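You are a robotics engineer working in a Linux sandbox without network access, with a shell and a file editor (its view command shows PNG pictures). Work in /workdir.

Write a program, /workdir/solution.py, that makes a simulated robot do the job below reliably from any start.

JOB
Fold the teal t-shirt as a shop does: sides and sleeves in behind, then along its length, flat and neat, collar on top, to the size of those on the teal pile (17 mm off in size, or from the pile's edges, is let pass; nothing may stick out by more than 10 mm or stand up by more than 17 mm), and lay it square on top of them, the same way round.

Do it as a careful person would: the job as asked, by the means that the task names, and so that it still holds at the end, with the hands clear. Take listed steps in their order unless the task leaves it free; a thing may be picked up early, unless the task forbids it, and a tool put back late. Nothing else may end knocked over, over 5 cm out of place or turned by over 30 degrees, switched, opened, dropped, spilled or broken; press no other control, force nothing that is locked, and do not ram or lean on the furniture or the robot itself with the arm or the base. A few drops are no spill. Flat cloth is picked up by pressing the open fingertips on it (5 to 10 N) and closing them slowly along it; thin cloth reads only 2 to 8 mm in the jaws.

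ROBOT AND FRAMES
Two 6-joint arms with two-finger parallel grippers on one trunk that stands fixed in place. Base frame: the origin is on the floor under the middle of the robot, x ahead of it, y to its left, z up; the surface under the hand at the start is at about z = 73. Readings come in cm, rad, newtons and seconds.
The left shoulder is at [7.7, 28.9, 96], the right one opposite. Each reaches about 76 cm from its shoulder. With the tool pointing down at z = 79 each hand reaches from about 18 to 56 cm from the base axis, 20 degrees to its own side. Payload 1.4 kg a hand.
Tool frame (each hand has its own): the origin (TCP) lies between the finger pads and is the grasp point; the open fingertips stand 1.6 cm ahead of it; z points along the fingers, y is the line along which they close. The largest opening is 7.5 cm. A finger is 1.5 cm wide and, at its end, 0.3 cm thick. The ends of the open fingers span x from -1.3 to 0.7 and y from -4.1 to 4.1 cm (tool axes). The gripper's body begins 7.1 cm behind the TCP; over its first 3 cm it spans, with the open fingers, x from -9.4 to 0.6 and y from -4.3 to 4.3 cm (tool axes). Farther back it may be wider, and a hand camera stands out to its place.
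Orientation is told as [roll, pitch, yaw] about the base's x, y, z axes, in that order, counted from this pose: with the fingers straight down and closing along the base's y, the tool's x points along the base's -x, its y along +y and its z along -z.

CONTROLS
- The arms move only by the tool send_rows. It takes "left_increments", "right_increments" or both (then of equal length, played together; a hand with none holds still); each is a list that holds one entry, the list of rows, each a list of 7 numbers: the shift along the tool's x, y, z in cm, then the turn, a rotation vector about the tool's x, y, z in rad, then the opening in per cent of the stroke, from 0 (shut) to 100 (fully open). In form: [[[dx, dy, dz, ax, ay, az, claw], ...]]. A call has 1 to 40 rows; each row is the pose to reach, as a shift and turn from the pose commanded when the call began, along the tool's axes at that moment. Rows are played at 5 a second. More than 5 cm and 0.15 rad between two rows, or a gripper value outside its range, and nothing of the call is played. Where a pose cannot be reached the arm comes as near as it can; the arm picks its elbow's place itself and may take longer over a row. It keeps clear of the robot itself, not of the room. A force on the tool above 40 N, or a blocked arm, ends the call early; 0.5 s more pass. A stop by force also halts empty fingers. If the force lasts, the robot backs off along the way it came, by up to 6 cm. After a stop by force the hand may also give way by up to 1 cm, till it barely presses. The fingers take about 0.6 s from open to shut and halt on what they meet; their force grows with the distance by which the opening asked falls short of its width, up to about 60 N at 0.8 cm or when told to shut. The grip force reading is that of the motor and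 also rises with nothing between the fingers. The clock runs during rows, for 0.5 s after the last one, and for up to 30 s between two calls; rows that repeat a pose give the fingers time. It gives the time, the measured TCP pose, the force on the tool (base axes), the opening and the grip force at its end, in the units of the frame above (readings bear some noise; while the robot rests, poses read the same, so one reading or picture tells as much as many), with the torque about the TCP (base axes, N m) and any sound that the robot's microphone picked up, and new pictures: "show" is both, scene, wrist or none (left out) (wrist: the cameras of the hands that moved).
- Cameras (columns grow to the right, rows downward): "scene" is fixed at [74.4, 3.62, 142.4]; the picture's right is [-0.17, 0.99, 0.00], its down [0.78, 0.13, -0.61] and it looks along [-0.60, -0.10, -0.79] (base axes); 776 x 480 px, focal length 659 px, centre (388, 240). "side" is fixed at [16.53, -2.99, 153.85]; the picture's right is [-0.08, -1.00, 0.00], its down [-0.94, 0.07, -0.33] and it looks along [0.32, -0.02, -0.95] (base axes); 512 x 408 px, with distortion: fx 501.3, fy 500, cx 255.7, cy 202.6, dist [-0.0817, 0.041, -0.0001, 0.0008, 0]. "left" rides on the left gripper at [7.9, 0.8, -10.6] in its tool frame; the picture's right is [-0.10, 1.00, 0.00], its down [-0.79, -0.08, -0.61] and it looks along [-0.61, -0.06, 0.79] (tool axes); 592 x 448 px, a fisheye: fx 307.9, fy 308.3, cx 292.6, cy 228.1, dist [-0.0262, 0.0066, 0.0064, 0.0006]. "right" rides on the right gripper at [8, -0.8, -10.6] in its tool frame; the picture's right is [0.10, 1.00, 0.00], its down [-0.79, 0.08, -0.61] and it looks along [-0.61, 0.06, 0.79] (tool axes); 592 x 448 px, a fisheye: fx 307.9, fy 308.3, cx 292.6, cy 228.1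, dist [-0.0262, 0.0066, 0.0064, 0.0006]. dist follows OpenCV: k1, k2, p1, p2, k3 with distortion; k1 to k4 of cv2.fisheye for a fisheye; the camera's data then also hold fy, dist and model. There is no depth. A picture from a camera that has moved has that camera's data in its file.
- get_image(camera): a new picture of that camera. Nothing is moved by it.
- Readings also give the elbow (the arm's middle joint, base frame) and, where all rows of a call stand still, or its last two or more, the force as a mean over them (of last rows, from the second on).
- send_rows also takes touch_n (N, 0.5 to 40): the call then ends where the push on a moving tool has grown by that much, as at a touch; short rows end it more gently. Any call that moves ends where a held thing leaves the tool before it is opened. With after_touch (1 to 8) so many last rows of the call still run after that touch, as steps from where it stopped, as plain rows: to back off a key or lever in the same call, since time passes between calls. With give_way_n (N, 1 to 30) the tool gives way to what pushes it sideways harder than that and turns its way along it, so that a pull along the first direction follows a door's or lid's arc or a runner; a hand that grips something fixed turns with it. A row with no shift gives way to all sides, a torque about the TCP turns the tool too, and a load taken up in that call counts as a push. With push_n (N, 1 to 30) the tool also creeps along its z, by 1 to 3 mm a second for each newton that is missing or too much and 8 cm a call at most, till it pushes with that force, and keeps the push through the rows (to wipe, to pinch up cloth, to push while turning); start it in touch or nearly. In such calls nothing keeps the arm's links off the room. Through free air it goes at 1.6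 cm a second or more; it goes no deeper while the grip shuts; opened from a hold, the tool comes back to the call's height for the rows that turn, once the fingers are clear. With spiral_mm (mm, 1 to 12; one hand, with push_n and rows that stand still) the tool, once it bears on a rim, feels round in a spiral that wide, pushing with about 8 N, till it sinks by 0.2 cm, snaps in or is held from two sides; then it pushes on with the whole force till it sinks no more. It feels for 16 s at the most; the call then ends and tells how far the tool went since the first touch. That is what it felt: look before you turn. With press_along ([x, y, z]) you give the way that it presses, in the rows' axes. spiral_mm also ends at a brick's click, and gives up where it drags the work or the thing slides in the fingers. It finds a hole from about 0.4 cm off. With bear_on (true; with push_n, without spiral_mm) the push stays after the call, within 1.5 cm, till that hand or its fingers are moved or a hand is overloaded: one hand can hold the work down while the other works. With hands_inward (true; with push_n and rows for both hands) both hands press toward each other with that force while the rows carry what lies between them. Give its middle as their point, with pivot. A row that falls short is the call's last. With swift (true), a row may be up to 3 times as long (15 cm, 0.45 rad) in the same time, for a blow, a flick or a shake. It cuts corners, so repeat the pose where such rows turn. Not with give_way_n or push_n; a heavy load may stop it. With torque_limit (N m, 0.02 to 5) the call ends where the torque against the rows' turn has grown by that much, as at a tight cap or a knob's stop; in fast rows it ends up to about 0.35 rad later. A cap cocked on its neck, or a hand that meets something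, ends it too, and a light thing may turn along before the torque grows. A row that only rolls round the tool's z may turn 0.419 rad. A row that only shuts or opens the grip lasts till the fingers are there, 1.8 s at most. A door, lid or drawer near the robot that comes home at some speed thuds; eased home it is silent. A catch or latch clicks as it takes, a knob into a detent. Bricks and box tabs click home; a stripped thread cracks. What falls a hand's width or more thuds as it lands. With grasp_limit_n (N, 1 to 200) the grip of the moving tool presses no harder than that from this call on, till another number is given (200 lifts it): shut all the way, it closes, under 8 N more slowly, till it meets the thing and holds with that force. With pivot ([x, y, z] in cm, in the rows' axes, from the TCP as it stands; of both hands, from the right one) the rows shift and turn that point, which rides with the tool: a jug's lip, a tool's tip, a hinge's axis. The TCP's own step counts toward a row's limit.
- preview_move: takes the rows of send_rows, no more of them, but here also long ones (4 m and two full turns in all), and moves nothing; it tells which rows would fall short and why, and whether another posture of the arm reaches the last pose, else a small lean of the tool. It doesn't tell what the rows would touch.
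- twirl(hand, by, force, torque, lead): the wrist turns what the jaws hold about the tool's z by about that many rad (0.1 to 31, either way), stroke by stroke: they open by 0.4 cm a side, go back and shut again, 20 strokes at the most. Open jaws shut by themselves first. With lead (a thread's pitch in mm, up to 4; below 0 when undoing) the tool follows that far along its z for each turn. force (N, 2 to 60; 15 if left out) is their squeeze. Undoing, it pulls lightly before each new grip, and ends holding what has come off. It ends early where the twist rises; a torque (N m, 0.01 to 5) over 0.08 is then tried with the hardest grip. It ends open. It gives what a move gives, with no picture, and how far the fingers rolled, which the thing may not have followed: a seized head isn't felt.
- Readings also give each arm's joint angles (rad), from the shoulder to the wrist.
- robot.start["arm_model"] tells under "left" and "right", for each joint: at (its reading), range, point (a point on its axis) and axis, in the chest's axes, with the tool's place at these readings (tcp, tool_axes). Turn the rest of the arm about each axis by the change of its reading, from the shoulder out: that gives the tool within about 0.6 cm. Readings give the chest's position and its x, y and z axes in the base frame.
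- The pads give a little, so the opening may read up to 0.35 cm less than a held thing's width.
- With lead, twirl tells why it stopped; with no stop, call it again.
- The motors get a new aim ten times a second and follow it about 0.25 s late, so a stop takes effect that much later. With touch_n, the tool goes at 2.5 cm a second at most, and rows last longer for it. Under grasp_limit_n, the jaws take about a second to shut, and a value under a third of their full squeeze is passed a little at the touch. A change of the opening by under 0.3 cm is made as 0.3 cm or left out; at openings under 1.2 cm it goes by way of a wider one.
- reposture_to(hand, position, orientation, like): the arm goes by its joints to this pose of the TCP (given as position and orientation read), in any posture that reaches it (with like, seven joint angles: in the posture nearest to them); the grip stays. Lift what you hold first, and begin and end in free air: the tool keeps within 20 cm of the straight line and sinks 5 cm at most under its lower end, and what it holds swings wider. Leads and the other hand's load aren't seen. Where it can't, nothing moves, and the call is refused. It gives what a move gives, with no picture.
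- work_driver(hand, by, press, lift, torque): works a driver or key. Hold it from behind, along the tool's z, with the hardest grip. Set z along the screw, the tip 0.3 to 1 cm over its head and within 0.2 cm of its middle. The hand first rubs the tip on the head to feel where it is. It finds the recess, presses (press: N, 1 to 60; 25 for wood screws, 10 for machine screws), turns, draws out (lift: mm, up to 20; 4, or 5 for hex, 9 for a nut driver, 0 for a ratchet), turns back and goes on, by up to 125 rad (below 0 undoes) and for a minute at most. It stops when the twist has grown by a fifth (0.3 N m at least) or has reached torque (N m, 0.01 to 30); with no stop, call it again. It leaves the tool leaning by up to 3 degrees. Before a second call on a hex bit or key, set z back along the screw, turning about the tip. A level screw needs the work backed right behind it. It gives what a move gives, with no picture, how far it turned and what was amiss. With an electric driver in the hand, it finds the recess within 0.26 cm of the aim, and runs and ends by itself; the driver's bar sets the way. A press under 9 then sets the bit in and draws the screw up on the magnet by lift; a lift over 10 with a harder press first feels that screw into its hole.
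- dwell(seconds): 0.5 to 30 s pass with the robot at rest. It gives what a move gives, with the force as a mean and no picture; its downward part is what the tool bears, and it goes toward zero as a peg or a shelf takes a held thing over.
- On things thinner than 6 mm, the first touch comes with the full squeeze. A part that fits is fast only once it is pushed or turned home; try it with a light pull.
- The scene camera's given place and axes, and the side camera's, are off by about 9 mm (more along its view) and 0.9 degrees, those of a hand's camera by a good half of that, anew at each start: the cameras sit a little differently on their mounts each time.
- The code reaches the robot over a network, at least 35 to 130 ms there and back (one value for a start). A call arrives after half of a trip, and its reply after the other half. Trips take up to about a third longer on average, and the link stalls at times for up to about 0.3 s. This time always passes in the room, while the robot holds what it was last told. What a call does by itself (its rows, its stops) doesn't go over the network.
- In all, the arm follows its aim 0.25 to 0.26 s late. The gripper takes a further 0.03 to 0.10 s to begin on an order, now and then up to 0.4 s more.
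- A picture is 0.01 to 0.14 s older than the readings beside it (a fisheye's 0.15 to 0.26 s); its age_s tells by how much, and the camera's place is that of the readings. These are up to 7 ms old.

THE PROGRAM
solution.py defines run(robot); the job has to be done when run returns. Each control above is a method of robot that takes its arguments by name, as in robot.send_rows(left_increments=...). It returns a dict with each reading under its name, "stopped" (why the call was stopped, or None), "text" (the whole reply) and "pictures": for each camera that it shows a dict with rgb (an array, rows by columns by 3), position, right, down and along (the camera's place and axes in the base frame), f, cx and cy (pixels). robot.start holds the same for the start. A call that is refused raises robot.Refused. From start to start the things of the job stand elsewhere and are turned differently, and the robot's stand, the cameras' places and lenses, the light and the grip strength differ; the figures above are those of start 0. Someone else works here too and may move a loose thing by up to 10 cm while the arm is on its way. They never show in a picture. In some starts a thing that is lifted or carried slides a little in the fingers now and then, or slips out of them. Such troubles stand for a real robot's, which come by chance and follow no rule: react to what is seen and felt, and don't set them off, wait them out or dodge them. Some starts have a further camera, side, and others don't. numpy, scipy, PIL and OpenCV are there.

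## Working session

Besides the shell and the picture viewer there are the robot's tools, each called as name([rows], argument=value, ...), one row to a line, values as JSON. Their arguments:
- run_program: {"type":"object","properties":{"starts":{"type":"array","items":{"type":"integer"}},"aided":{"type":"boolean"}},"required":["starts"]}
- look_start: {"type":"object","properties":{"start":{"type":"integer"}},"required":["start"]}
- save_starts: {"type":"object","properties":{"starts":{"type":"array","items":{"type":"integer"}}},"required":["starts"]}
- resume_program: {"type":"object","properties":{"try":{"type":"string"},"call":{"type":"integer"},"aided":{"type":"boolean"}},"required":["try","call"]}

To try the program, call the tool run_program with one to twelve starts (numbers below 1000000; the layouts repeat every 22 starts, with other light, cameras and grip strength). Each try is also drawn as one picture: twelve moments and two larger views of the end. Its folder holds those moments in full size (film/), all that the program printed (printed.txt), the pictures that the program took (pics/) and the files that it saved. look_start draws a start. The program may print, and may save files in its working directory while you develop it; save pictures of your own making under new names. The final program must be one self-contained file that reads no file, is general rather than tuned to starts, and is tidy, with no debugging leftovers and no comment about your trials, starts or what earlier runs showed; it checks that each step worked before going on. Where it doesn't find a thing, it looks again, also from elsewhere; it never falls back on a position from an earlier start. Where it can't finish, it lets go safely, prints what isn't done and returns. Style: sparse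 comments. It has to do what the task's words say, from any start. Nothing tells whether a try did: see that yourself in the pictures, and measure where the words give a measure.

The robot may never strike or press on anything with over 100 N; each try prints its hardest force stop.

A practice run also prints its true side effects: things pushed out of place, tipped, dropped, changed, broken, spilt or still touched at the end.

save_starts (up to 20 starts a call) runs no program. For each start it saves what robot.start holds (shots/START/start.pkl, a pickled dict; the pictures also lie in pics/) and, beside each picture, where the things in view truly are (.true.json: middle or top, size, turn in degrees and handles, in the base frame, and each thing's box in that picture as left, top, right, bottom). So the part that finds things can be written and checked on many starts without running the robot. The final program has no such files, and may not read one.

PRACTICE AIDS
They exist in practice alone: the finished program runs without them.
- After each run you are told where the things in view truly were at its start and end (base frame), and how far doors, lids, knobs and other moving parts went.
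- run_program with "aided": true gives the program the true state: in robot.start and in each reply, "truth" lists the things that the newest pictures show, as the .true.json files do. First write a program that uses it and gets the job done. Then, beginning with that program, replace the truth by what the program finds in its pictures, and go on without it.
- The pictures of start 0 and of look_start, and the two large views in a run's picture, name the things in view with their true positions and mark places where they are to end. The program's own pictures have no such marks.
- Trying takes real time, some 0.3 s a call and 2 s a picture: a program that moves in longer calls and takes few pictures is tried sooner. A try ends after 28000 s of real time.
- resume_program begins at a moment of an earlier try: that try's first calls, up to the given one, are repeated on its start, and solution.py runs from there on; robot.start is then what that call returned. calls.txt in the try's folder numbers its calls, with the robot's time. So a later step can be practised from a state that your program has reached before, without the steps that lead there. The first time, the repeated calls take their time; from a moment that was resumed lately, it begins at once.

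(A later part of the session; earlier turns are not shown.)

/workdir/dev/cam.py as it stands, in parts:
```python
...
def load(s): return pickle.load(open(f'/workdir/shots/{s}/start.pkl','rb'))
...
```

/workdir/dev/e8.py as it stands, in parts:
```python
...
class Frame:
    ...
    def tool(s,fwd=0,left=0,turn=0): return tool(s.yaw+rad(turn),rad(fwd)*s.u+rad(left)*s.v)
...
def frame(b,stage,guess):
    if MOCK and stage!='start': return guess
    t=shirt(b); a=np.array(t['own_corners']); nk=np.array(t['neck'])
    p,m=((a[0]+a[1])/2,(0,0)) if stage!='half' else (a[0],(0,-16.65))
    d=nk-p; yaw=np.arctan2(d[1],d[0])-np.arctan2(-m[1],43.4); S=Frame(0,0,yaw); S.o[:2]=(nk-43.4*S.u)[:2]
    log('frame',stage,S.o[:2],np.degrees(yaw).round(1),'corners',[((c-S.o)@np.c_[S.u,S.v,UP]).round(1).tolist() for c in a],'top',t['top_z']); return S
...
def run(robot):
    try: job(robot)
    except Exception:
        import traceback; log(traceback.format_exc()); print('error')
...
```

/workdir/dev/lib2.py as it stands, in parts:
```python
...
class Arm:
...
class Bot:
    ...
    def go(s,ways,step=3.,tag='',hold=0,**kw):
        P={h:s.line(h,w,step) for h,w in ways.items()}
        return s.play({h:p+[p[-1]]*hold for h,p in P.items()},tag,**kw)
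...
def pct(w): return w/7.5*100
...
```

```bash
cd /workdir; cat dev/e8.py; cat dev/p.py dev/q.py
```

```text
from scipy.optimize import nnls
MOCK=False
SG={'left':1,'right':-1}; OTHER={'left':'right','right':'left'}; MID=21.5; GYR=15.5
class Frame:
    def __init__(s,x,y,yaw,z=TABLE):
        s.o=np.array([x,y,z]); s.yaw=yaw; s.u=np.array([np.cos(yaw),np.sin(yaw),0]); s.v=np.cross(UP,s.u)
    def __call__(s,a,c,z=0.): return s.o+a*s.u+c*s.v+z*UP
    def tool(s,fwd=0,left=0,turn=0): return tool(s.yaw+rad(turn),rad(fwd)*s.u+rad(left)*s.v)
    def slid(s,t):
        m=Frame(0,0,s.yaw+t[2]/GYR); m.o=s(MID,0)+rz(s.yaw+t[2]/GYR/2)@[t[0],t[1],0]-MID*m.u; return m
    def to(s,t): return np.r_[((t(MID,0)-s(MID,0))@rz((s.yaw+t.yaw)/2))[:2],GYR*(t.yaw-s.yaw)]
def shirt(b): return [t for t in b.last['truth'] if t['name']=='teal t-shirt'][0]
def frame(b,stage,guess):
    if MOCK and stage!='start': return guess
    t=shirt(b); a=np.array(t['own_corners']); nk=np.array(t['neck'])
    p,m=((a[0]+a[1])/2,(0,0)) if stage!='half' else (a[0],(0,-16.65))
    d=nk-p; yaw=np.arctan2(d[1],d[0])-np.arctan2(-m[1],43.4); S=Frame(0,0,yaw); S.o[:2]=(nk-43.4*S.u)[:2]
    log('frame',stage,S.o[:2],np.degrees(yaw).round(1),'corners',[((c-S.o)@np.c_[S.u,S.v,UP]).round(1).tolist() for c in a],'top',t['top_z']); return S
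def model(S,keep=None):
    pts,nrm=outline(HALF)
    if keep is not None: k=pts[:,1]*keep>-6; pts,nrm=pts[k],nrm[k]
    return S.o+pts[:,:1]*S.u+pts[:,1:]*S.v+0.2*UP,nrm[:,:1]*S.u+nrm[:,1:]*S.v
def floor(R,w): return -min((R@[x,y,0])[2] for x in(-0.5,1.0) for y in(-w/2-0.1,w/2+0.1))
def blend(A,B,k): return A@mat(rv(A.T@B)*np.clip(k,0,1))
def reach(b,h,p,make,lo=0,hi=45,m=1.5):
    A=b.arm[h]; out=unit((p-A.base)*[1,1,0])
    for t in range(lo,hi+1,3):
        if A.ik(p+m*out,make(t),A.at)[1]<0.01: break
    return make(t)
def home(b,tag='home',show='both'):
    W={h:b.line(h,[(b.arm[h].goal[0]+4*UP+3*unit((b.arm[h].base-b.arm[h].goal[0])*[1,1,0]),None,None),((36,SG[h]*21,97),tool(0,(-rad(10),0)),0)],4.5,0.14) for h in HANDS}
    b.play({h:w+[w[-1]] for h,w in W.items()},tag,show=show)
def grips(S):
    u=lambda v: max(5,(28.2-S(0,v)[0])/S.u[0])
    return {'F':(0,(35,17),(35,-17)),'B':(180,(3,12),(3,-12)),'R':(-90,(u(-13.5),-13.5),(30,-19)),'L':(90,(30,19),(u(13.5),13.5))}
def place(b,S,T):
    for n in range(5):
        need=S.to(T)
        if np.all(abs(T.o-S.o)[:2]<[1.5,2]) and abs(T.yaw-S.yaw)<rad(3): break
        G=grips(S); gen={k:np.array([[np.cos(a),np.sin(a),((u-MID)*np.sin(a)-v*np.cos(a))/GYR] for u,v in g[1:] for a in rad([g[0]-40,g[0]+40])]).T for k,g in G.items()}
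        best=(1e9,)
        for ks in ['F','B','R','L','FR','FL','BR','BL','RL']:
            A=np.hstack([gen[k] for k in ks]); x,e=nnls(np.vstack([A,np.full(A.shape[1],0.06)]),np.r_[need,0])
            t=A[:,:4]@x[:4]
            if np.linalg.norm(t)>0.5 and e+0.7*len(ks)<best[0]: best=(e+0.7*len(ks),ks,t)
        log('plan',need,best); k=best[1][0]
        drag(b,S,best[2],dict(zip(HANDS,G[k][1:])),{'F':(5,5),'B':(10,10),'R':(35,12),'L':(12,35)}[k]); S=frame(b,'flat',S.slid(best[2]))
    return S
def drag(b,S,tw,pts,roll,z0=0.2,F=3):
    R={}; T=S.slid(tw)
    for h,r in zip(HANDS,roll):
        R[h]=[reach(b,h,X(*pts[h]),lambda t: tool(0,unit((b.arm[h].base-X(*pts[h]))*[1,1,0])*rad(t)+[0,SG[h]*rad(r),0])) for X in(S,T)]
    z={h:[floor(r,0.6)+z0 for r in R[h]] for h in HANDS}
    b.go({h:[(np.array([32,SG[h]*12,85]),R[h][0],pct(0.6))]*(r>30)+[(S(*pts[h],7),R[h][0],pct(0.6)),(S(*pts[h],z[h][0]+1.8),None,None)] for h,r in zip(HANDS,roll)},step=4,tag='above')
    P={h:b.line(h,[(S(*pts[h],z[h][0]),None,None),(None,None,None,F)],0.7) for h in HANDS}
    n=int(max(np.linalg.norm(S(*pts[h])-T(*pts[h])) for h in HANDS)/1.3)+2
    for h in HANDS:
        out=0.3*unit(T(*pts[h])-T(*pts[OTHER[h]]))
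        P[h]=P[h][-4:]+[(S.slid(tw*i/n)(*pts[h],z[h][0]+(z[h][1]-z[h][0])*i/n)+out*i/n,blend(*R[h],i/n),pct(0.6),F) for i in range(1,n+1)]
    b.play(P,'drag')
    home(b)
def close(b,spots,w,V,z=0.):
    "spots: hand -> (middle, inward direction, R)"
    b.go({h:[(p+UP*(floor(R,w)+z+1.2),R,None),(p+UP*(floor(R,w)+z),None,None),(None,None,None,V['F'])] for h,(p,d,R) in spots.items()},step=0.6,tag='press')
    n=int(w/0.5); k=V['drift']
    b.play({h:[(p+d*k*w/2*i/n+UP*(z+floor(R,w*(1-i/n))),R,pct(w)*(1-i/n),V['F']) for i in range(1,n+1)] for h,(p,d,R) in spots.items()},'close',grasp_limit_n=8)
    b.go({h:[(p+d*w/2+UP*(z+floor(R,0)+1),None,None)] for h,(p,d,R) in spots.items()},step=0.8,tag='lift',show='wrist')
    return all(b.arm[h].width>0.1 for h in spots)
def side(b,own,S,V,keep):
    opp=OTHER[own]; g=SG[own]; w=V['w']; us=32.3; uh=V['uh']
    U={own:us,opp:uh}; E={own:24.7,opp:16.65}
    mid={h:E[h]+V['out']-w/2 for h in HANDS}; G={h:mid[h]-w/2 for h in HANDS}
    R={own:reach(b,own,S(us,g*mid[own]),lambda t:S.tool(-t,g*1),lo=18),opp:reach(b,opp,S(uh,g*mid[opp]),lambda t:S.tool(0,g*1,-8*g)@mat([0,-rad(t),0]),lo=0,hi=15,m=1)}
    b.go({own:[(S(us,g*mid[own],6),R[own],pct(w)),(S(us,g*mid[own],2.7),None,None)],opp:[(S(uh+2,-g*6,14),S.tool(0,-g*20),pct(w)),(S(uh,g*(mid[opp]-3),5),S.tool(0,-g*15),None),(S(uh,g*mid[opp],2.7),R[opp],None)]},step=4,tag='above',hold=2,show='wrist')
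    for h in HANDS: b.locate(h,*model(S,keep))
    if not close(b,{h:(S(U[h],g*mid[h]),-g*S.v,R[h]) for h in HANDS},w,V): log('PINCH FAILED')
    S0=S; S=frame(b,'pinched' ,S) if False else S
    if not MOCK:
        t=shirt(b); log('moved',((np.array(t['neck'])-S(43.4,0))@np.c_[S.u,S.v]).round(1),((np.array(t['own_corners'][0])-S(0,-16.65))@np.c_[S.u,S.v]).round(1))
    end={h:2*9.45-G[h]+V['end'] for h in HANDS}; z1={own:1.8 if keep is None else 2.3,opp:1.8}
    R2={own:reach(b,own,S(us,g*end[own],2),lambda t:S.tool(-min(t,36),g*max(0,t-36)+g*min(t,36)*0.3,-g*12),hi=66),opp:S.tool(0,-g*45)}
    n=16; P={}
    for h in HANDS:
        L=(G[h]-end[h])/2; th=np.pi*np.arange(1,n+1)/n
        P[h]=[(S(U[h],g*(G[h]-L+L*np.cos(t)),1.2+(z1[h]-1.2)*t/np.pi+(V['k']*L if h==own else 2.5)*np.sin(t)),blend(R[h],R2[h],t/(2.6 if h==own else 1.3)),0,0) for t in th]
    b.play(P,'over',show='wrist')
    b.go({h:[(None,None,pct(1.6)),(None,None,None),(b.arm[h].goal[0]-g*2.5*S.v+0.8*UP,None,None),(b.arm[h].goal[0]-g*3.5*S.v+3*UP,None,None)] for h in HANDS},step=1.5,tag='off')
    home(b)
def length(b,S,V):
    w=V['w2']; mid=w/2-V['out2']; G=mid+w/2; v=6
    post=lambda h,t: mat(-rad(t)*S.v)@S.tool(0,SG[h]*30,-SG[h]*90)
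    R={h:post(h,0) for h in HANDS}
    b.go({h:[(S(mid,SG[h]*(v+3),9),R[h],pct(w)),(S(mid,SG[h]*v,4),None,None)] for h in HANDS},step=4,tag='above',hold=2,show='wrist')
    pts,nrm=outline(HALF); k=abs(pts[:,1])<7; pts,nrm=pts[k],nrm[k]; a=np.arange(1,40.)
    for g in(1,-1): pts=np.r_[pts,np.c_[a,a*0+9.3*g]]; nrm=np.r_[nrm,np.c_[a*0,a*0+g]]
    for h in HANDS: b.locate(h,S.o+pts[:,:1]*S.u+pts[:,1:]*S.v+0.5*UP,nrm[:,:1]*S.u+nrm[:,1:]*S.v,apply=False)
    if not close(b,{h:(S(mid,SG[h]*v),S.u,R[h]) for h in HANDS},w,V,0.2): log('PINCH FAILED')
    end=42.5-G; n=24; L=(end-G)/2; P={}
    for h in HANDS:
        R2=reach(b,h,S(end,SG[h]*v,3),lambda t:post(h,t),lo=-15)
        P[h]=[(S(G+L-L*np.cos(t),SG[h]*v,1.5+1.5*t/np.pi+V['k2']*L*np.sin(t)),blend(R[h],R2,t/2.2-0.3),0,0) for t in np.pi*np.arange(1,n+1)/n]
    b.play({h:p[:14] for h,p in P.items()},'half',show='both'); b.play({h:p[14:] for h,p in P.items()},'over',show='both')
    b.go({h:[(None,None,pct(1.6)),(None,None,None),(S(end+1,SG[h]*(v+1),4.5),None,None),(S(end+1,SG[h]*(v+3),7),None,None)] for h in HANDS},step=1.5,tag='off')
    home(b)
def transfer(b,S,V):
    h='left'; A=b.arm[h]; pile=max([t for t in b.r.start['truth'] if 'folded' in t['name']],key=lambda t:t['centre'][2]); Q=Frame(*pile['centre'][:2],rad(pile['yaw']+90),77.2)
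    w=5; mid=22-0.8+w/2; R=reach(b,h,S(mid,0),lambda t:S.tool(0,t,-90))
    b.go({h:[(S(mid,0,10),R,pct(w)),(S(mid,0,5.5),None,None)],'right':[((30,-36,95),None,None)]},step=4,tag='above',hold=2,show='both')
    close(b,{h:(S(mid,0),S.u,R)},w,V,0.3)
    b.go({h:[(S(mid+3,0,12),S.tool(-15,15,-90),None),(S(mid-3,4,24),S.tool(-20,10,-90),None),((37,20,101),tool(rad(-70)),None)]},step=2,tag='up',show='both')
    b.go({h:[((36,25,101),tool(rad(20)),None),((38,30,101),tool(Q.yaw+rad(90)),None)]},step=2,tag='turn',show='both')
    Lh=45-mid-w/2+1.5; R1=reach(b,h,Q(13,0,Lh+2),lambda t:Q.tool(-t,0,90),lo=30,hi=66); e=-11.45+2.0
    R2=Q.tool(-np.clip((Q(e,0)[0]-25)*4,-12,40),0,90)
    b.go({h:[(Q(13,0,Lh+3),R1,None)]},step=2,tag='hang',hold=3,show='both')
    b.go({h:[(Q(12.5,0,Lh-2),R1,None),(Q(e+3,0,4.5),R2,None),(Q(e,0,2.2),R2,None)]},step=1.5,tag='lay',show='both')
    b.go({h:[(None,None,pct(2.5)),(None,None,None),(Q(e,0,3.2)-4*R2[:,2],None,None)]},step=1.5,tag='off',show='both')
    b.go({h:[(A.goal[0]+8*UP+3*Q.u,None,None),(Q(-8,0,20),Q.tool(),100)]},step=4,tag='look',show='both')
def run(robot):
    try: job(robot)
    except Exception:
        import traceback; log(traceback.format_exc()); print('error')
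def job(robot):
    b=Bot(robot); S=frame(b,'start',None); st=int(os.getcwd().split('start')[-1].split('_')[0])
    k=st//22%4
    V=dict(zip(('w','out','drift','F','w2','out2'),[(4.5,-0.8,0,7,4.5,-0.6),(4.5,0.7,0,7,4.5,0.8),(3.6,-0.6,0,8,4,0.8),(4,-0.6,0.5,9,5,-0.6)][k])); V.update(k=0.55,k2=0.7,uh=3,end=1.2); log(V)
    for h in HANDS: b.locate(h,*model(S),(40,30,15,8,4,3))
    S=place(b,S,Frame(27,0,0))
    side(b,'left',S,V,None); S=frame(b,'half',S)
    side(b,'right',S,V,-1); S=frame(b,'strip',S)
    length(b,S,V)
    if not MOCK: S.o[:2]=(np.array(shirt(b)['neck'])-43.4*S.u)[:2]
    transfer(b,S,V)
import sys,pickle,cv2,numpy as np,glob,re
# p.py cols width prefix starts tag[:nth] cams [crop x0,y0,x1,y1]
cols,w=int(sys.argv[1]),int(sys.argv[2]); pre=sys.argv[3]; ims=[]
starts=sys.argv[4].split(',') if sys.argv[4]!='all' else sorted((d.split('start')[1] for d in glob.glob(f'/workdir/runs/{pre}_start*')),key=int)
for st in starts:
    d=f'/workdir/runs/{pre}_start{st}'; calls=re.findall(r'^#(\d+) (\S+)',open(d+'/log.txt').read(),re.M)
    for spec in sys.argv[5].split(','):
        tag,_,nth=spec.partition(':'); ns=[int(tag)] if tag.isdigit() else [int(n) for n,t in calls if t==tag and glob.glob(d+f'/c{int(n):03d}.pkl')]
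        try: n=ns[int(nth or -1)]
        except IndexError: continue
        r=pickle.load(open(d+f'/c{n:03d}.pkl','rb'))
        for c in sys.argv[6].split(','):
            c={'l':'left','r':'right','s':'scene','d':'side'}[c]
            if c not in r['r']['pictures']: continue
            i=r['r']['pictures'][c]['rgb'][...,::-1].copy(); i=np.clip(i*(160/np.percentile(i,90)),0,255).astype(np.uint8)
            if len(sys.argv)>7: x0,y0,x1,y1=map(int,sys.argv[7].split(',')); i=i[y0:y1,x0:x1]
            i=cv2.resize(i,(w,int(w*i.shape[0]/i.shape[1])),interpolation=cv2.INTER_AREA if w<i.shape[1] else cv2.INTER_CUBIC)
            cv2.putText(i,f"{st} #{n} {r['tag']} {c}",(4,14),0,0.45,(0,255,255),1); ims.append(i)
h=max(i.shape[0] for i in ims); out=np.zeros((h*((len(ims)+cols-1)//cols),w*cols,3),np.uint8)
for k,i in enumerate(ims): out[k//cols*h:k//cols*h+i.shape[0],k%cols*w:k%cols*w+w]=i
cv2.imwrite('/workdir/dev/m.png',out)
import sys; sys.path.insert(0,'/workdir/dev')
from lib2 import *
import lib2
from cam import load
def state(run,n):
    d=pickle.load(open(f'/workdir/runs/{run[:3]}_start{run[4:]}/c{int(n):03d}.pkl','rb')); b=Bot.__new__(Bot); b.arm={}
    for h in HANDS: b.arm[h]=Arm.__new__(Arm); b.arm[h].__dict__.update(d['arms'][h])
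    b.last=d['r']; return b
def ortho(c,z,xr=(15,78),yr=(-32,32),k=9):
    X,Y=np.meshgrid(np.arange(xr[1],xr[0],-1/k),np.arange(yr[1],yr[0],-1/k),indexing='ij')
    q=project(c,np.dstack([X,Y,X*0+z])).astype(np.float32); im=cv2.remap(c['rgb'],q[...,0],q[...,1],cv2.INTER_CUBIC)[...,::-1]
    im=np.clip(im*(150/np.percentile(c['rgb'],90)),0,255).astype(np.uint8).copy()
    for x in range(0,100,5):
        for y in range(-50,90,5): cv2.circle(im,(int((yr[1]-y)*k),int((xr[1]-x)*k)),2 if x%10==0 and y%10==0 else 1,(0,255,255) if y else (0,0,255),-1)
    return im
if __name__=='__main__':
    cols=int(sys.argv[1]); k=int(sys.argv[2]); x0,x1,y0,y1=map(float,sys.argv[3].split(',')); ims=[]
    for a in sys.argv[4:]:
        run,ns,cams=a.split(':')
        for n in ns.split(','):
            b=state(run,n)
            for h in cams.split(','):
                h={'l':'left','r':'right','s':'scene','d':'side'}[h]
                if h not in b.last['pictures']: continue
                c=b.cam(h) if h in HANDS else b.last['pictures'][h]; im=ortho(c,73.5,(x0,x1),(y0,y1),k)
                for t in b.last.get('truth') or []:
                    if t['name']=='teal t-shirt':
                        for p in t['own_corners']+[t['neck']]: cv2.circle(im,(int((y1-p[1])*k),int((x1-p[0])*k)),3,(255,0,255),1)
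                cv2.putText(im,f'{run} #{n} {h}',(4,14),0,0.45,(0,255,255),1); ims.append(im)
    ims+=[ims[0]*0]*(-len(ims)%cols)
    cv2.imwrite('/workdir/dev/m.png',np.vstack([np.hstack(ims[i:i+cols]) for i in range(0,len(ims),cols)]))
```

```bash
cd /workdir; ls runs/010_start32 runs/010_start32/film | head -80; cut -c1-170 runs/010_start32/log.txt | grep -v '^    [lr] ' | head -90
```

```text
runs/010_start32:
c003.pkl
c006.pkl
c009.pkl
c010.pkl
c013.pkl
c014.pkl
c016.pkl
c017.pkl
c020.pkl
c021.pkl
c023.pkl
c024.pkl
c027.pkl
c028.pkl
c029.pkl
c031.pkl
c032.pkl
c035.pkl
c036.pkl
c037.pkl
c038.pkl
c039.pkl
c040.pkl
c041.pkl
calls.txt
film
film.png
log.txt
pics
printed.txt
solution.py

runs/010_start32/film:
00_0s.png
01_15s.png
02_25s.png
03_43s.png
04_54s.png
05_80s.png
06_92s.png
07_105s.png
08_116s.png
09_140s.png
10_151s.png
11_162s.png
frame start [19.65 13.29] -9.9 corners [[-0.1, -16.7, 0.2], [-0.0, 16.7, 0.2], [34.6, 25.3, 0.3], [34.6, -25.2, 0.3]] top 73.8
{'w': 4.5, 'out': 0.7, 'drift': 0, 'F': 7, 'w2': 4.5, 'out2': 0.8, 'k': 0.55, 'k2': 0.7, 'uh': 3, 'end': 1.2}
    fix left [-0.12  0.06  0.45] [-0.2  0.7  4.1] 151 0.46
    shift [0.16 0.06 0.  ] [ 0.7 -0.2  4.1]
    fix right [-0.14 -0.58  0.15] [-0.1  1.  -0.6] 142 0.54
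    shift [-0.04 -0.57  0.  ] [ 0.8 -0.6  0.6]
plan [ 8.47 -8.88  2.69] (2.1376509462410413, 'FR', array([ 3.44, -2.88, -5.69]))
#1 above t=2.9 real=4 
#2 drag t=6.5 real=64 
#3 home t=9.3 real=93 
    T [[16.2, 2.4, 73.2], [32.5, 31.4, 73.2], [65.4, 22.1, 73.1], [41.8, -21.8, 73.2]] [61.6, -4.1, 73.2] top 74.6
frame flat [23.79 17.21] -29.4 corners [[0.7, -16.6, 0.2], [0.6, 16.6, 0.2], [33.8, 24.7, 0.1], [34.8, -25.1, 0.2]] top 74.6
plan [ 7.47 -4.92  7.96] (2.0244528857411033, 'FR', array([ 4.69, -1.65,  3.71]))
#4 above t=12.2 real=97 
#5 drag t=15.4 real=150 
#6 home t=18.2 real=181 
    T [[20.2, -5.9, 73.2], [30.1, 25.9, 73.2], [63.4, 23.8, 73.1], [50.2, -24.1, 73.2]] [65.9, -2.6, 73.2] top 74.9
frame flat [24.44 10.22] -17.2 corners [[0.7, -16.7, 0.2], [0.8, 16.7, 0.2], [33.2, 24.5, 0.1], [34.8, -25.2, 0.2]] top 74.9
plan [ 4.06 -3.3   4.65] (1.7367147632559126, 'R', array([ 3.29, -3.92,  4.65]))
#7 above t=21.4 real=185 
#8 drag t=24.9 real=250 
#9 home t=27.9 real=274 
    T [[25.8, -15.8, 73.5], [26.3, 16.2, 73.2], [61.4, 24.3, 73.2], [59.5, -25.7, 73.2]] [69.0, -0.9, 73.2] top 74.1
frame flat [25.61  0.21] -1.5 corners [[0.6, -16.0, 0.5], [0.3, 16.0, 0.2], [35.2, 25.0, 0.2], [34.5, -25.0, 0.2]] top 74.1
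#10 above t=32.0 real=282 
    T [[25.8, -15.8, 73.5], [26.3, 16.2, 73.2], [61.4, 24.3, 73.2], [59.5, -25.7, 73.2]] [69.0, -0.9, 73.2] top 74.1
    fix left [-0.97  0.05  0.06] [ 0.3 -0.2  0.9] 54 0.92
    shift [-0.74  0.1   0.  ] [0.6 0.4 4.9]
    fix right [ 0.24  0.21 -0.21] [-0.9  0.8 -1.1] 82 1.37
    shift [ 0.04 -0.34  0.  ] [ 2.1 -0.8  1.7]
#11 press t=34.2 real=306 
#12 close t=43.4 real=473 
#13 lift t=45.3 real=523 
    T [[24.9, -14.7, 73.2], [27.4, 14.0, 73.2], [61.0, 20.9, 74.5], [59.1, -25.0, 73.2]] [68.8, -0.2, 73.2] top 75.8
moved [-0.2  0.7] [-0.3  1.7]
#14 over t=49.3 real=602 
    T [[24.9, -14.8, 73.2], [27.1, 7.6, 75.1], [60.1, -0.5, 75.3], [59.1, -25.0, 73.2]] [68.6, -0.1, 73.2] top 76.5
#15 off t=51.3 real=633 
#16 home t=54.3 real=641 
    T [[24.9, -14.8, 73.2], [26.6, 3.7, 74.5], [59.4, -4.4, 75.3], [59.1, -25.0, 73.2]] [68.6, -0.1, 73.2] top 75.5
frame half [25.24  1.71] -2.4 corners [[0.4, -16.5, 0.2], [1.3, 2.0, 1.5], [34.4, -4.7, 2.3], [34.9, -25.3, 0.2]] top 75.5
#17 above t=58.2 real=647 
    T [[24.9, -14.8, 73.2], [26.6, 3.7, 74.5], [59.4, -4.4, 75.3], [59.1, -25.0, 73.2]] [68.6, -0.1, 73.2] top 75.5
    fix left [0.73 0.4  0.09] [ 1.8 -0.  -0.3] 44 0.33
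    shift [0.05 0.51 0.  ] [2.1 1.4 4.6]
    fix right [-0.68  0.23  0.23] [ 0.7 -1.8  1.4] 34 1.03
    shift [-0.35 -0.1   0.  ] [ 0.2 -1.7  0.6]
#18 press t=60.5 real=678 
#19 close t=75.0 real=1052 
#20 lift t=76.4 real=1094 
    T [[25.7, -13.0, 73.9], [26.1, 2.0, 74.5], [58.7, -6.0, 75.1], [58.8, -21.9, 74.6]] [68.0, -1.6, 73.2] top 76.5
moved [-0.5 -1.5] [1.1 2. ]
#21 over t=80.3 real=1234 
    T [[25.2, -5.8, 75.5], [26.1, 3.1, 74.5], [58.4, -4.1, 74.7], [59.8, -0.6, 75.6]] [67.7, -2.0, 73.2] top 77.2
#22 off t=82.1 real=1275 
#23 home t=85.1 real=1301 
    T [[25.2, -2.3, 75.1], [26.1, 3.1, 74.5], [58.3, -4.3, 74.7], [59.6, 3.9, 75.4]] [67.7, -2.0, 73.2] top 75.9
frame strip [24.37  0.47] -3.3 corners [[1.0, -2.7, 2.1], [1.6, 2.7, 1.5], [34.1, -2.8, 1.7], [35.0, 5.4, 2.4]] top 75.9
#24 above t=89.8 real=1315 
    T [[25.2, -2.3, 75.1], [26.1, 3.1, 74.5], [58.3, -4.3, 74.7], [59.6, 3.9, 75.4]] [67.7, -2.0, 73.2] top 75.9
    fix left [-0.93  0.42 -0.48] [ 0.9  0.  -1.5] 50 0.78
    fix right [-0.63  0.01 -1.54] [-2.  -0.8 -0.6] 54 0.96
#25 press t=92.1 real=1349 
#26 close t=97.6 real=1504 
#27 lift t=99.0 real=1552 
    T [[27.3, -3.8, 76.5], [27.2, 4.3, 75.3], [58.0, -4.4, 74.7], [59.2, 3.9, 75.3]] [67.5, -2.1, 73.2] top 77.0
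#28 half t=102.6 real=1646 
    T [[49.5, -4.4, 89.0], [49.0, 2.8, 87.1], [58.0, -4.4, 74.7], [59.2, 3.9, 75.3]] [67.5, -2.1, 73.2] top 89.2
#29 over t=105.2 real=1734 
    T [[62.1, -4.5, 78.1], [61.8, 2.2, 76.0], [58.3, -4.4, 74.4], [59.3, 4.3, 73.9]] [67.5, -2.0, 73.2] top 78.5
#30 off t=107.3 real=1771 
#31 home t=111.1 real=1777 
    T [[67.5, -4.6, 74.0], [63.7, 1.2, 75.6], [58.2, -4.4, 74.5], [59.3, 4.4, 74.0]] [67.5, -2.0, 73.2] top 77.4
#32 above t=115.6 real=1787 
    T [[67.5, -4.6, 74.0], [63.7, 1.2, 75.6], [58.2, -4.4, 74.5], [59.3, 4.4, 74.0]] [67.5, -2.0, 73.2] top 77.4
#33 press t=118.6 real=1806 
#34 close t=127.2 real=1908 
#35 lift t=129.0 real=1931 
    T [[67.6, -4.8, 73.7], [64.0, 1.2, 75.6], [58.5, -4.6, 74.5], [59.4, 4.2, 74.0]] [67.7, -1.8, 73.2] top 77.2
#36 up t=134.2 real=1974 
    T [[42.0, 16.7, 82.0], [39.5, 21.6, 81.8], [38.1, 15.8, 89.3], [36.7, 24.0, 88.9]] [36.4, 19.6, 81.3] top 103.2
#37 turn t=140.2 real=2019 
    T [[34.4, 34.5, 81.1], [34.8, 28.2, 80.9], [38.4, 33.7, 88.0], [36.5, 25.8, 88.1]] [38.9, 29.3, 81.3] top 102.9
#38 hang t=145.1 real=2046 
    T [[52.9, 63.8, 79.4], [52.0, 58.1, 79.2], [56.3, 63.9, 86.9], [53.0, 56.5, 86.7]] [57.0, 59.6, 80.7] top 101.5
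#39 lay t=150.5 real=2078 
    T [[49.2, 64.9, 77.5], [48.7, 56.2, 78.1], [44.6, 63.2, 80.2], [43.8, 54.1, 79.2]] [50.8, 58.5, 79.5] top 83.2
#40 off t=157.3 real=2113 
    T [[49.3, 65.0, 77.4], [48.8, 56.1, 78.0], [44.7, 63.2, 80.1], [44.0, 54.0, 79.3]] [51.0, 58.6, 79.2] top 82.1
#41 look t=161.5 real=2118 
```

```bash
cd /workdir; python3 dev/p.py 4 480 010 32,43 home:-1,up,hang,lay,off:-1,look l 2>&1 | tail -3
```

```text
(no output)
```

View /workdir/dev/m.png

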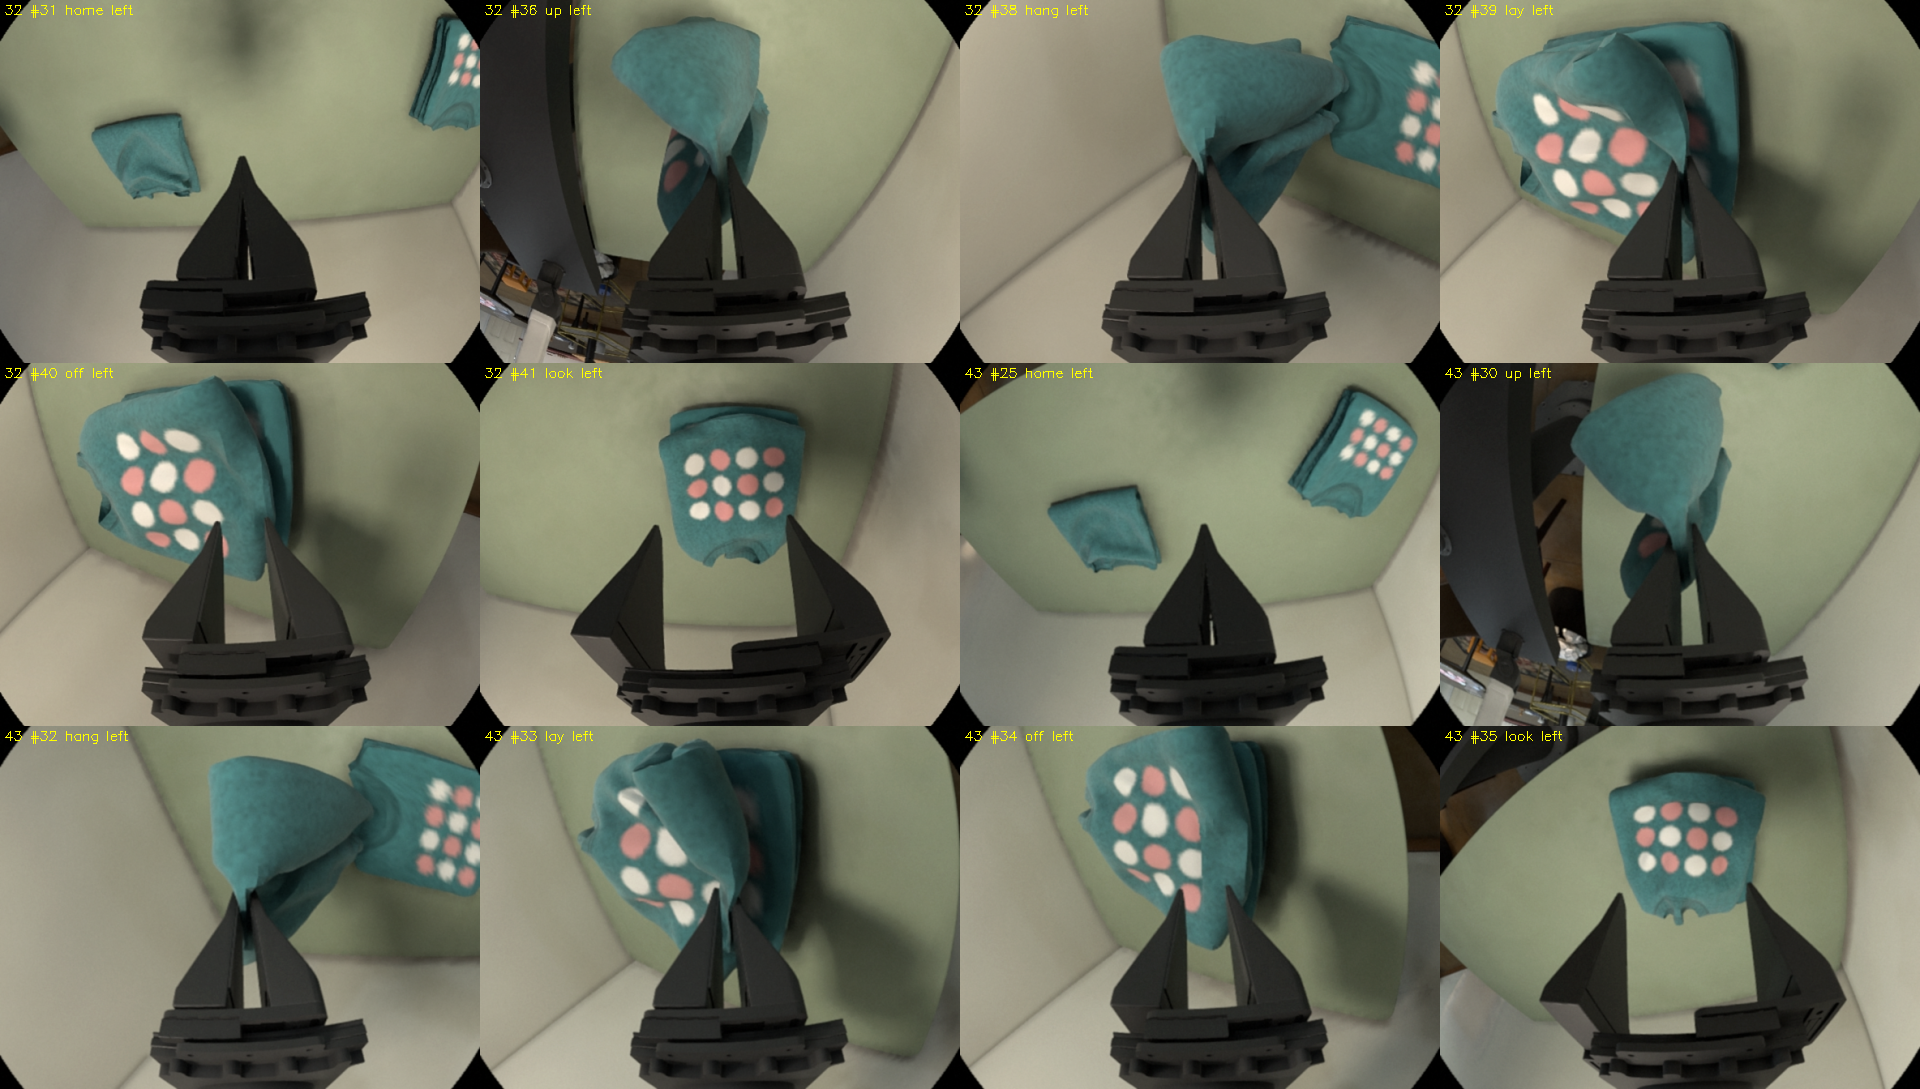

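```bash
cd /workdir; cut -c1-170 runs/010_start43/log.txt | grep -v '^    [lr] ' | grep -v 'fix\|shift' | head -70; cat runs/010_start43/calls.txt | cut -c1-100 | sed -n '20,28p'; cat runs/010_start43/printed.txt | head
```

```text
frame start [28.09 -5.45] 3.6 corners [[0.1, -16.7, 0.2], [-0.0, 16.7, 0.2], [34.6, 25.3, 0.3], [34.7, -25.2, 0.3]] top 73.8
{'w': 4.5, 'out': 0.7, 'drift': 0, 'F': 7, 'w2': 4.5, 'out2': 0.8, 'k': 0.55, 'k2': 0.7, 'uh': 3, 'end': 1.2}
plan [-0.91  4.12 -0.98] (1.021643370943973, 'L', array([-0.91,  4.09, -0.98]))
#1 above t=3.7 real=7 
#2 drag t=6.2 real=70 
#3 home t=9.2 real=108 
    T [[26.5, -16.8, 73.2], [26.6, 15.2, 73.2], [60.5, 24.3, 73.1], [61.1, -26.1, 73.2]] [69.7, -0.7, 73.2] top 73.9
frame flat [26.3 -0.8] 0.1 corners [[0.2, -16.0, 0.2], [0.3, 16.0, 0.2], [34.3, 25.0, 0.1], [34.7, -25.4, 0.2]] top 73.9
#4 above t=13.1 real=115 
    T [[26.5, -16.8, 73.2], [26.6, 15.2, 73.2], [60.5, 24.3, 73.1], [61.1, -26.1, 73.2]] [69.7, -0.7, 73.2] top 73.9
#5 press t=15.6 real=137 
#6 close t=24.7 real=334 stopped in row 7 (right hand): the held thing left the tool; the commanded pose is now the measured one
#7 lift t=26.4 real=378 
    T [[26.5, -17.1, 73.2], [27.4, 13.3, 73.8], [59.8, 21.4, 75.0], [61.4, -25.3, 73.2]] [69.5, 0.2, 73.2] top 75.9
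moved [-0.2  0.9] [0.2 0.4]
#8 over t=30.3 real=461 
    T [[26.5, -17.4, 73.2], [27.1, 6.3, 75.2], [59.9, -0.4, 75.8], [61.5, -25.1, 73.2]] [69.2, 0.5, 73.2] top 76.1
#9 off t=32.1 real=494 
#10 home t=35.0 real=508 
    T [[26.5, -17.4, 73.2], [26.5, 3.9, 74.8], [59.8, -4.2, 75.1], [61.5, -25.1, 73.2]] [69.2, 0.5, 73.2] top 75.4
frame half [25.82 -0.83] 1.8 corners [[0.2, -16.6, 0.2], [0.8, 4.7, 1.8], [33.9, -4.4, 2.1], [34.9, -25.4, 0.2]] top 75.4
#11 above t=39.1 real=516 
    T [[26.5, -17.4, 73.2], [26.5, 3.9, 74.8], [59.8, -4.2, 75.1], [61.5, -25.1, 73.2]] [69.2, 0.5, 73.2] top 75.4
#12 press t=41.3 real=535 
#13 close t=52.1 real=698 
#14 lift t=54.1 real=744 
    T [[27.3, -14.7, 73.1], [26.6, 3.7, 74.8], [59.7, -5.0, 75.1], [60.7, -22.7, 75.0]] [69.2, -0.4, 73.2] top 75.7
moved [-0.  -0.9] [1.1 2.7]
#15 over t=58.0 real=823 
    T [[26.7, -8.1, 74.6], [26.5, 3.9, 74.8], [59.6, -3.3, 74.8], [60.9, -0.8, 76.2]] [69.1, -0.7, 73.2] top 76.7
#16 off t=59.9 real=854 
#17 home t=62.7 real=861 
    T [[26.7, -4.9, 75.4], [26.5, 3.9, 74.8], [59.6, -3.5, 74.8], [60.4, 2.5, 75.8]] [69.1, -0.7, 73.2] top 76.0
frame strip [25.7 -0.5] -0.3 corners [[1.0, -4.4, 2.4], [0.8, 4.4, 1.8], [33.9, -2.8, 1.8], [34.7, 3.2, 2.8]] top 76.0
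#18 above t=67.2 real=869 
    T [[26.7, -4.9, 75.4], [26.5, 3.9, 74.8], [59.6, -3.5, 74.8], [60.4, 2.5, 75.8]] [69.1, -0.7, 73.2] top 76.0
#19 press t=69.6 real=888 
#20 close t=75.0 real=991 
#21 lift t=77.0 real=1078 
    T [[29.0, -4.7, 76.0], [29.9, 3.1, 75.9], [59.4, -3.4, 74.8], [60.2, 2.6, 75.8]] [68.9, -0.7, 73.2] top 76.5
#22 half t=80.5 real=1185 
    T [[50.4, -4.7, 88.6], [51.5, 2.9, 88.3], [59.4, -3.4, 74.8], [60.2, 2.6, 75.8]] [68.9, -0.7, 73.2] top 88.9
#23 over t=83.2 real=1274 
    T [[63.0, -4.8, 77.1], [64.2, 2.7, 77.1], [59.6, -3.5, 74.5], [60.5, 2.7, 75.5]] [68.9, -0.7, 73.2] top 78.1
#24 off t=85.3 real=1327 
#25 home t=89.2 real=1342 
    T [[68.5, -3.7, 73.9], [68.1, 3.5, 73.9], [59.6, -3.5, 74.6], [60.5, 2.8, 75.4]] [68.9, -0.7, 73.2] top 78.0
#26 above t=93.7 real=1355 
    T [[68.5, -3.7, 73.9], [68.1, 3.5, 73.9], [59.6, -3.5, 74.6], [60.5, 2.8, 75.4]] [68.9, -0.7, 73.2] top 78.0
#27 press t=96.5 real=1396 
#28 close t=105.5 real=1781 
#29 lift t=107.0 real=1813 
    T [[68.7, -3.5, 73.9], [68.0, 3.7, 73.8], [60.1, -3.8, 74.6], [60.4, 2.3, 75.6]] [69.0, -0.5, 73.2] top 78.9
#30 up t=112.2 real=1873 
    T [[40.1, 19.6, 82.0], [38.3, 24.0, 82.7], [38.7, 18.6, 91.0], [36.4, 23.2, 89.8]] [30.7, 20.2, 82.9] top 102.8
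#31 turn t=117.5 real=1934 
    T [[35.6, 33.8, 81.5], [33.7, 29.5, 82.1], [37.2, 31.8, 90.8], [36.2, 27.5, 89.0]] [42.6, 25.4, 82.7] top 102.9
#32 hang t=121.2 real=1971 
    T [[57.2, 45.3, 80.3], [54.9, 42.0, 80.5], [58.2, 43.7, 90.1], [57.0, 39.7, 88.2]] [63.8, 36.6, 82.8] top 102.1
#33 lay t=126.4 real=2024 
    T [[53.5, 46.4, 77.4], [50.4, 40.4, 79.4], [46.3, 48.4, 79.4], [46.3, 43.1, 79.1]] [53.2, 41.9, 82.0] top 83.2
#34 off t=128.7 real=2043 
    T [[53.4, 46.4, 77.3], [50.6, 40.0, 79.1], [46.5, 48.4, 79.3], [46.6, 43.0, 78.9]] [53.7, 41.8, 80.9] top 82.6
#35 look t=133.1 real=2050 
    T [[53.4, 46.4, 77.3], [50.6, 40.0, 79.1], [46.5, 48.4, 79.3], [46.6, 43.0, 78.9]] [53.7, 41.8, 80.9] top 82.6
20 75.0 s send_rows
21 77.0 s send_rows
22 80.5 s send_rows
23 83.2 s send_rows
24 85.3 s send_rows
25 89.2 s send_rows
26 93.7 s send_rows
27 96.5 s send_rows
28 105.5 s send_rows
```

View /workdir/runs/010_start43/film.png

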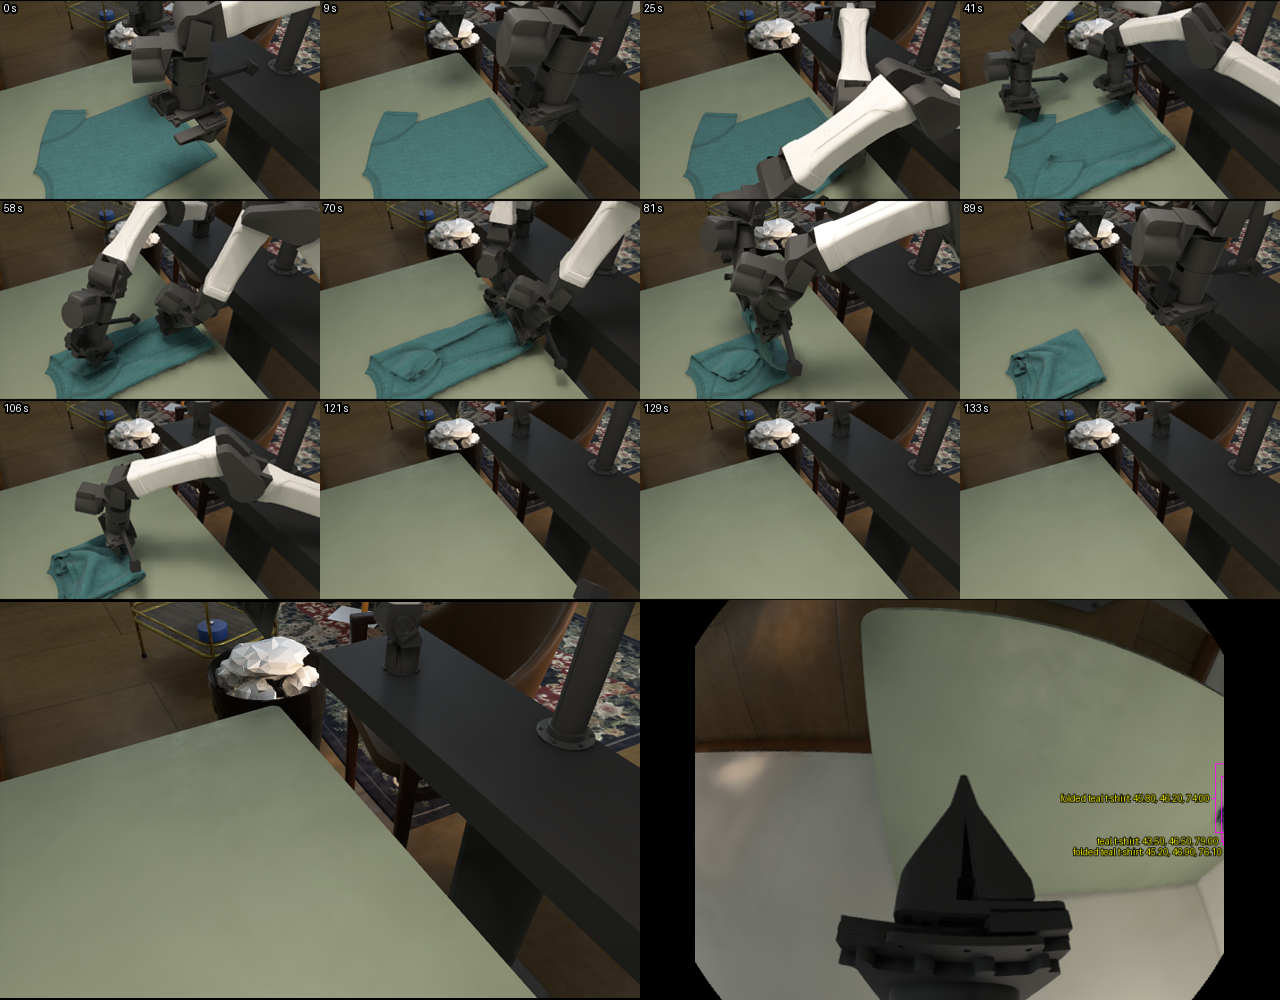

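```bash
cd /workdir; cp solution.py dev/sol_e8.py; python3 - <<'E'
s=open('dev/e8.py').read()
i=s.index('def job(robot):')
base=s[:i]
open('dev/base8.py','w').write(base+'''
def restore(robot,run,n):
    d=pickle.load(open(f'/workdir/runs/{run[:3]}_start{run[4:]}/c{int(n):03d}.pkl','rb')); b=Bot.__new__(Bot); b.arm={}
    for h in HANDS: b.arm[h]=Arm.__new__(Arm); b.arm[h].__dict__.update(d['arms'][h])
    b.r=robot; b.n=n; b.t0=time.time(); b.last=d['r']; return b
''')
open('dev/x1.py','w').write('''
def job(robot):
    b=restore(robot,'010_43',17); S=frame(b,'strip',None)
    b.go({'right':[(S(15,-26,12),S.tool(0,-35,90),0),(S(15,-22,3.5),None,None)],'left':[(S(12,0,14),S.tool(0,10,-90),pct(3))]},step=4,tag='obs',hold=2,show='wrist')
    for u,F in((8,10),(14,10),(20,20)):
        b.go({'left':[(S(u,-7.5,5),S.tool(0,5,-90),pct(3)),(S(u,-7.5,0.8),None,None),(None,None,None,F)],'right':[(None,None,None)]},step=1.5,tag='pat',hold=2,show='wrist')
        b.go({'left':[(S(u,-7.5,3),None,None),(S(u,-5.5,9),None,None)],'right':[(None,None,None)]},step=2,tag='up',hold=1,show='wrist')
''')
E
cat dev/lib2.py dev/base8.py dev/x1.py > solution.py
```

```text
(no output)
```

resume_program(try="010_start43", call=17, aided=true)

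```text
start 43: the program ran to its end; ended at 74 s after 7 calls; force stops 0; side effects: none; picture: runs/011_start43/film.png
truly, at the start (base frame, cm): teal t-shirt middle [51.2, -4.0, 73.2], its own corners (two of the hem, then the upper outer ends) [[29.2, -22.1, 73.2], [27.0, 11.2, 73.2], [61.0, 22.0, 73.3], [64.3, -28.4, 73.3]], the middle of its top edge [71.4, -2.7, 73.2], 100% lying open; folded teal t-shirt middle [45.2, 46.9, 76.1], turned -111.0 degrees; folded teal t-shirt middle [45.8, 46.2, 74.0], turned -113.0 degrees
truly, at the end (base frame, cm): teal t-shirt middle [49.1, -0.8, 73.7], its own corners (two of the hem, then the upper outer ends) [[26.7, -4.9, 75.4], [26.5, 3.9, 74.8], [59.6, -3.5, 74.8], [60.4, 2.5, 75.8]], the middle of its top edge [69.1, -0.7, 73.2], 54% lying open
```

```bash
cd /workdir; cut -c1-170 runs/011_start43/log.txt; python3 dev/p.py 3 640 011 43 all r 2>/dev/null; python3 dev/p.py 3 640 011 43 18,19,20,22,23,24 r
```

```text
frame strip [25.7 -0.5] -0.3 corners [[1.0, -4.4, 2.4], [0.8, 4.4, 1.8], [33.9, -2.8, 1.8], [34.7, 3.2, 2.8]] top 76.0
#18 obs t=67.4 real=7 
    r [ 40.09 -22.6   76.  ] err [-0.51 -0.04 -0.5 ] [ 0.2  0.8 -0.4] F [0.6, -0.8, 2.7] w 0.0 g 42.7
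    l [37.72 -0.59 86.84] err [ 0.02 -0.04 -0.16] [ 0.3 -0.2 -0. ] F [-8.3, 8.6, -1.9] w 3.09 g 0.1
    T [[26.7, -4.9, 75.4], [26.5, 3.9, 74.8], [59.6, -3.5, 74.8], [60.4, 2.5, 75.8]] [69.1, -0.7, 73.2] top 76.0
#19 pat t=70.2 real=11 left hand n: row 11 (row 11: the arm would meet the other arm; short by 1.2 cm and 0.0 rad)
    l [33.53 -7.92 76.28] err [0. 0. 0.] [0. 0. 0.] F [-1.5, 3.2, 3.4] w 3.09 g 0.0
    r [ 40.19 -22.5   76.15] err [0. 0. 0.] [0. 0. 0.] F [-1.1, -0.2, -4.1] w 0.0 g 42.7
    T [[26.7, -4.9, 75.4], [26.5, 3.9, 74.8], [59.6, -3.5, 74.8], [60.4, 2.5, 75.8]] [69.1, -0.7, 73.2] top 76.0
#20 up t=71.1 real=13 left hand n: row 1 (row 1: the arm would meet the other arm; short by 0.9 cm and 0.0 rad)
    l [33.51 -7.89 76.19] err [0. 0. 0.] [0. 0. 0.] F [-1.6, 3.5, 3.4] w 3.09 g 0.1
    r [ 40.27 -22.5   76.19] err [0. 0. 0.] [0. 0. 0.] F [-2.3, -0.8, -4.5] w 0.0 g 43.2
    T [[26.7, -4.9, 75.4], [26.5, 3.9, 74.8], [59.6, -3.5, 74.8], [60.4, 2.5, 75.8]] [69.1, -0.7, 73.2] top 76.0
#21 pat t=71.9 real=16 left hand n: row 1 (row 1: the arm would meet the other arm; short by 1.4 cm and 0.017 rad)
    l [33.5  -7.87 76.15] err [0. 0. 0.] [0. 0. 0.] F [-1.7, 4.7, 2.8] w 3.09 g 0.1
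    r [ 40.27 -22.5   76.19] err [0. 0. 0.] [0. 0. 0.] F [-1.3, -1.1, -4.0] w 0.0 g 43.2
    T [[26.7, -4.9, 75.4], [26.5, 3.9, 74.8], [59.6, -3.5, 74.8], [60.4, 2.5, 75.8]] [69.1, -0.7, 73.2] top 76.0
#22 up t=72.8 real=19 left hand n: row 1 (row 1: the arm would meet the other arm; short by 1.8 cm and 0.017 rad)
    l [33.5  -7.87 76.15] err [0. 0. 0.] [0. 0. 0.] F [-2.3, 3.8, 2.4] w 3.09 g 0.1
    r [ 40.27 -22.5   76.19] err [0. 0. 0.] [0. 0. 0.] F [-1.6, -1.0, -4.8] w 0.0 g 42.5
    T [[26.7, -4.9, 75.4], [26.5, 3.9, 74.8], [59.6, -3.5, 74.8], [60.4, 2.5, 75.8]] [69.1, -0.7, 73.2] top 76.0
#23 pat t=73.6 real=22 left hand n: row 1 (row 1: the arm would meet the other arm; short by 1.5 cm and 0.017 rad)
    l [33.53 -7.85 76.15] err [0. 0. 0.] [0. 0. 0.] F [-1.7, 4.2, 2.2] w 3.09 g 0.1
    r [ 40.3  -22.43  76.25] err [0. 0. 0.] [0. 0. 0.] F [-1.1, -1.0, -4.6] w 0.0 g 43.5
    T [[26.7, -4.9, 75.4], [26.5, 3.9, 74.8], [59.6, -3.5, 74.8], [60.4, 2.5, 75.8]] [69.1, -0.7, 73.2] top 76.0
#24 up t=74.5 real=25 left hand n: row 1 (row 1: the arm would meet the other arm; short by 2.0 cm and 0.017 rad)
    l [33.53 -7.85 76.15] err [0. 0. 0.] [0. 0. 0.] F [-2.0, 4.6, 2.4] w 3.09 g 0.0
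    r [ 40.3  -22.43  76.25] err [0. 0. 0.] [0. 0. 0.] F [-0.5, -0.7, -3.7] w 0.0 g 43.0
    T [[26.7, -4.9, 75.4], [26.5, 3.9, 74.8], [59.6, -3.5, 74.8], [60.4, 2.5, 75.8]] [69.1, -0.7, 73.2] top 76.0
```

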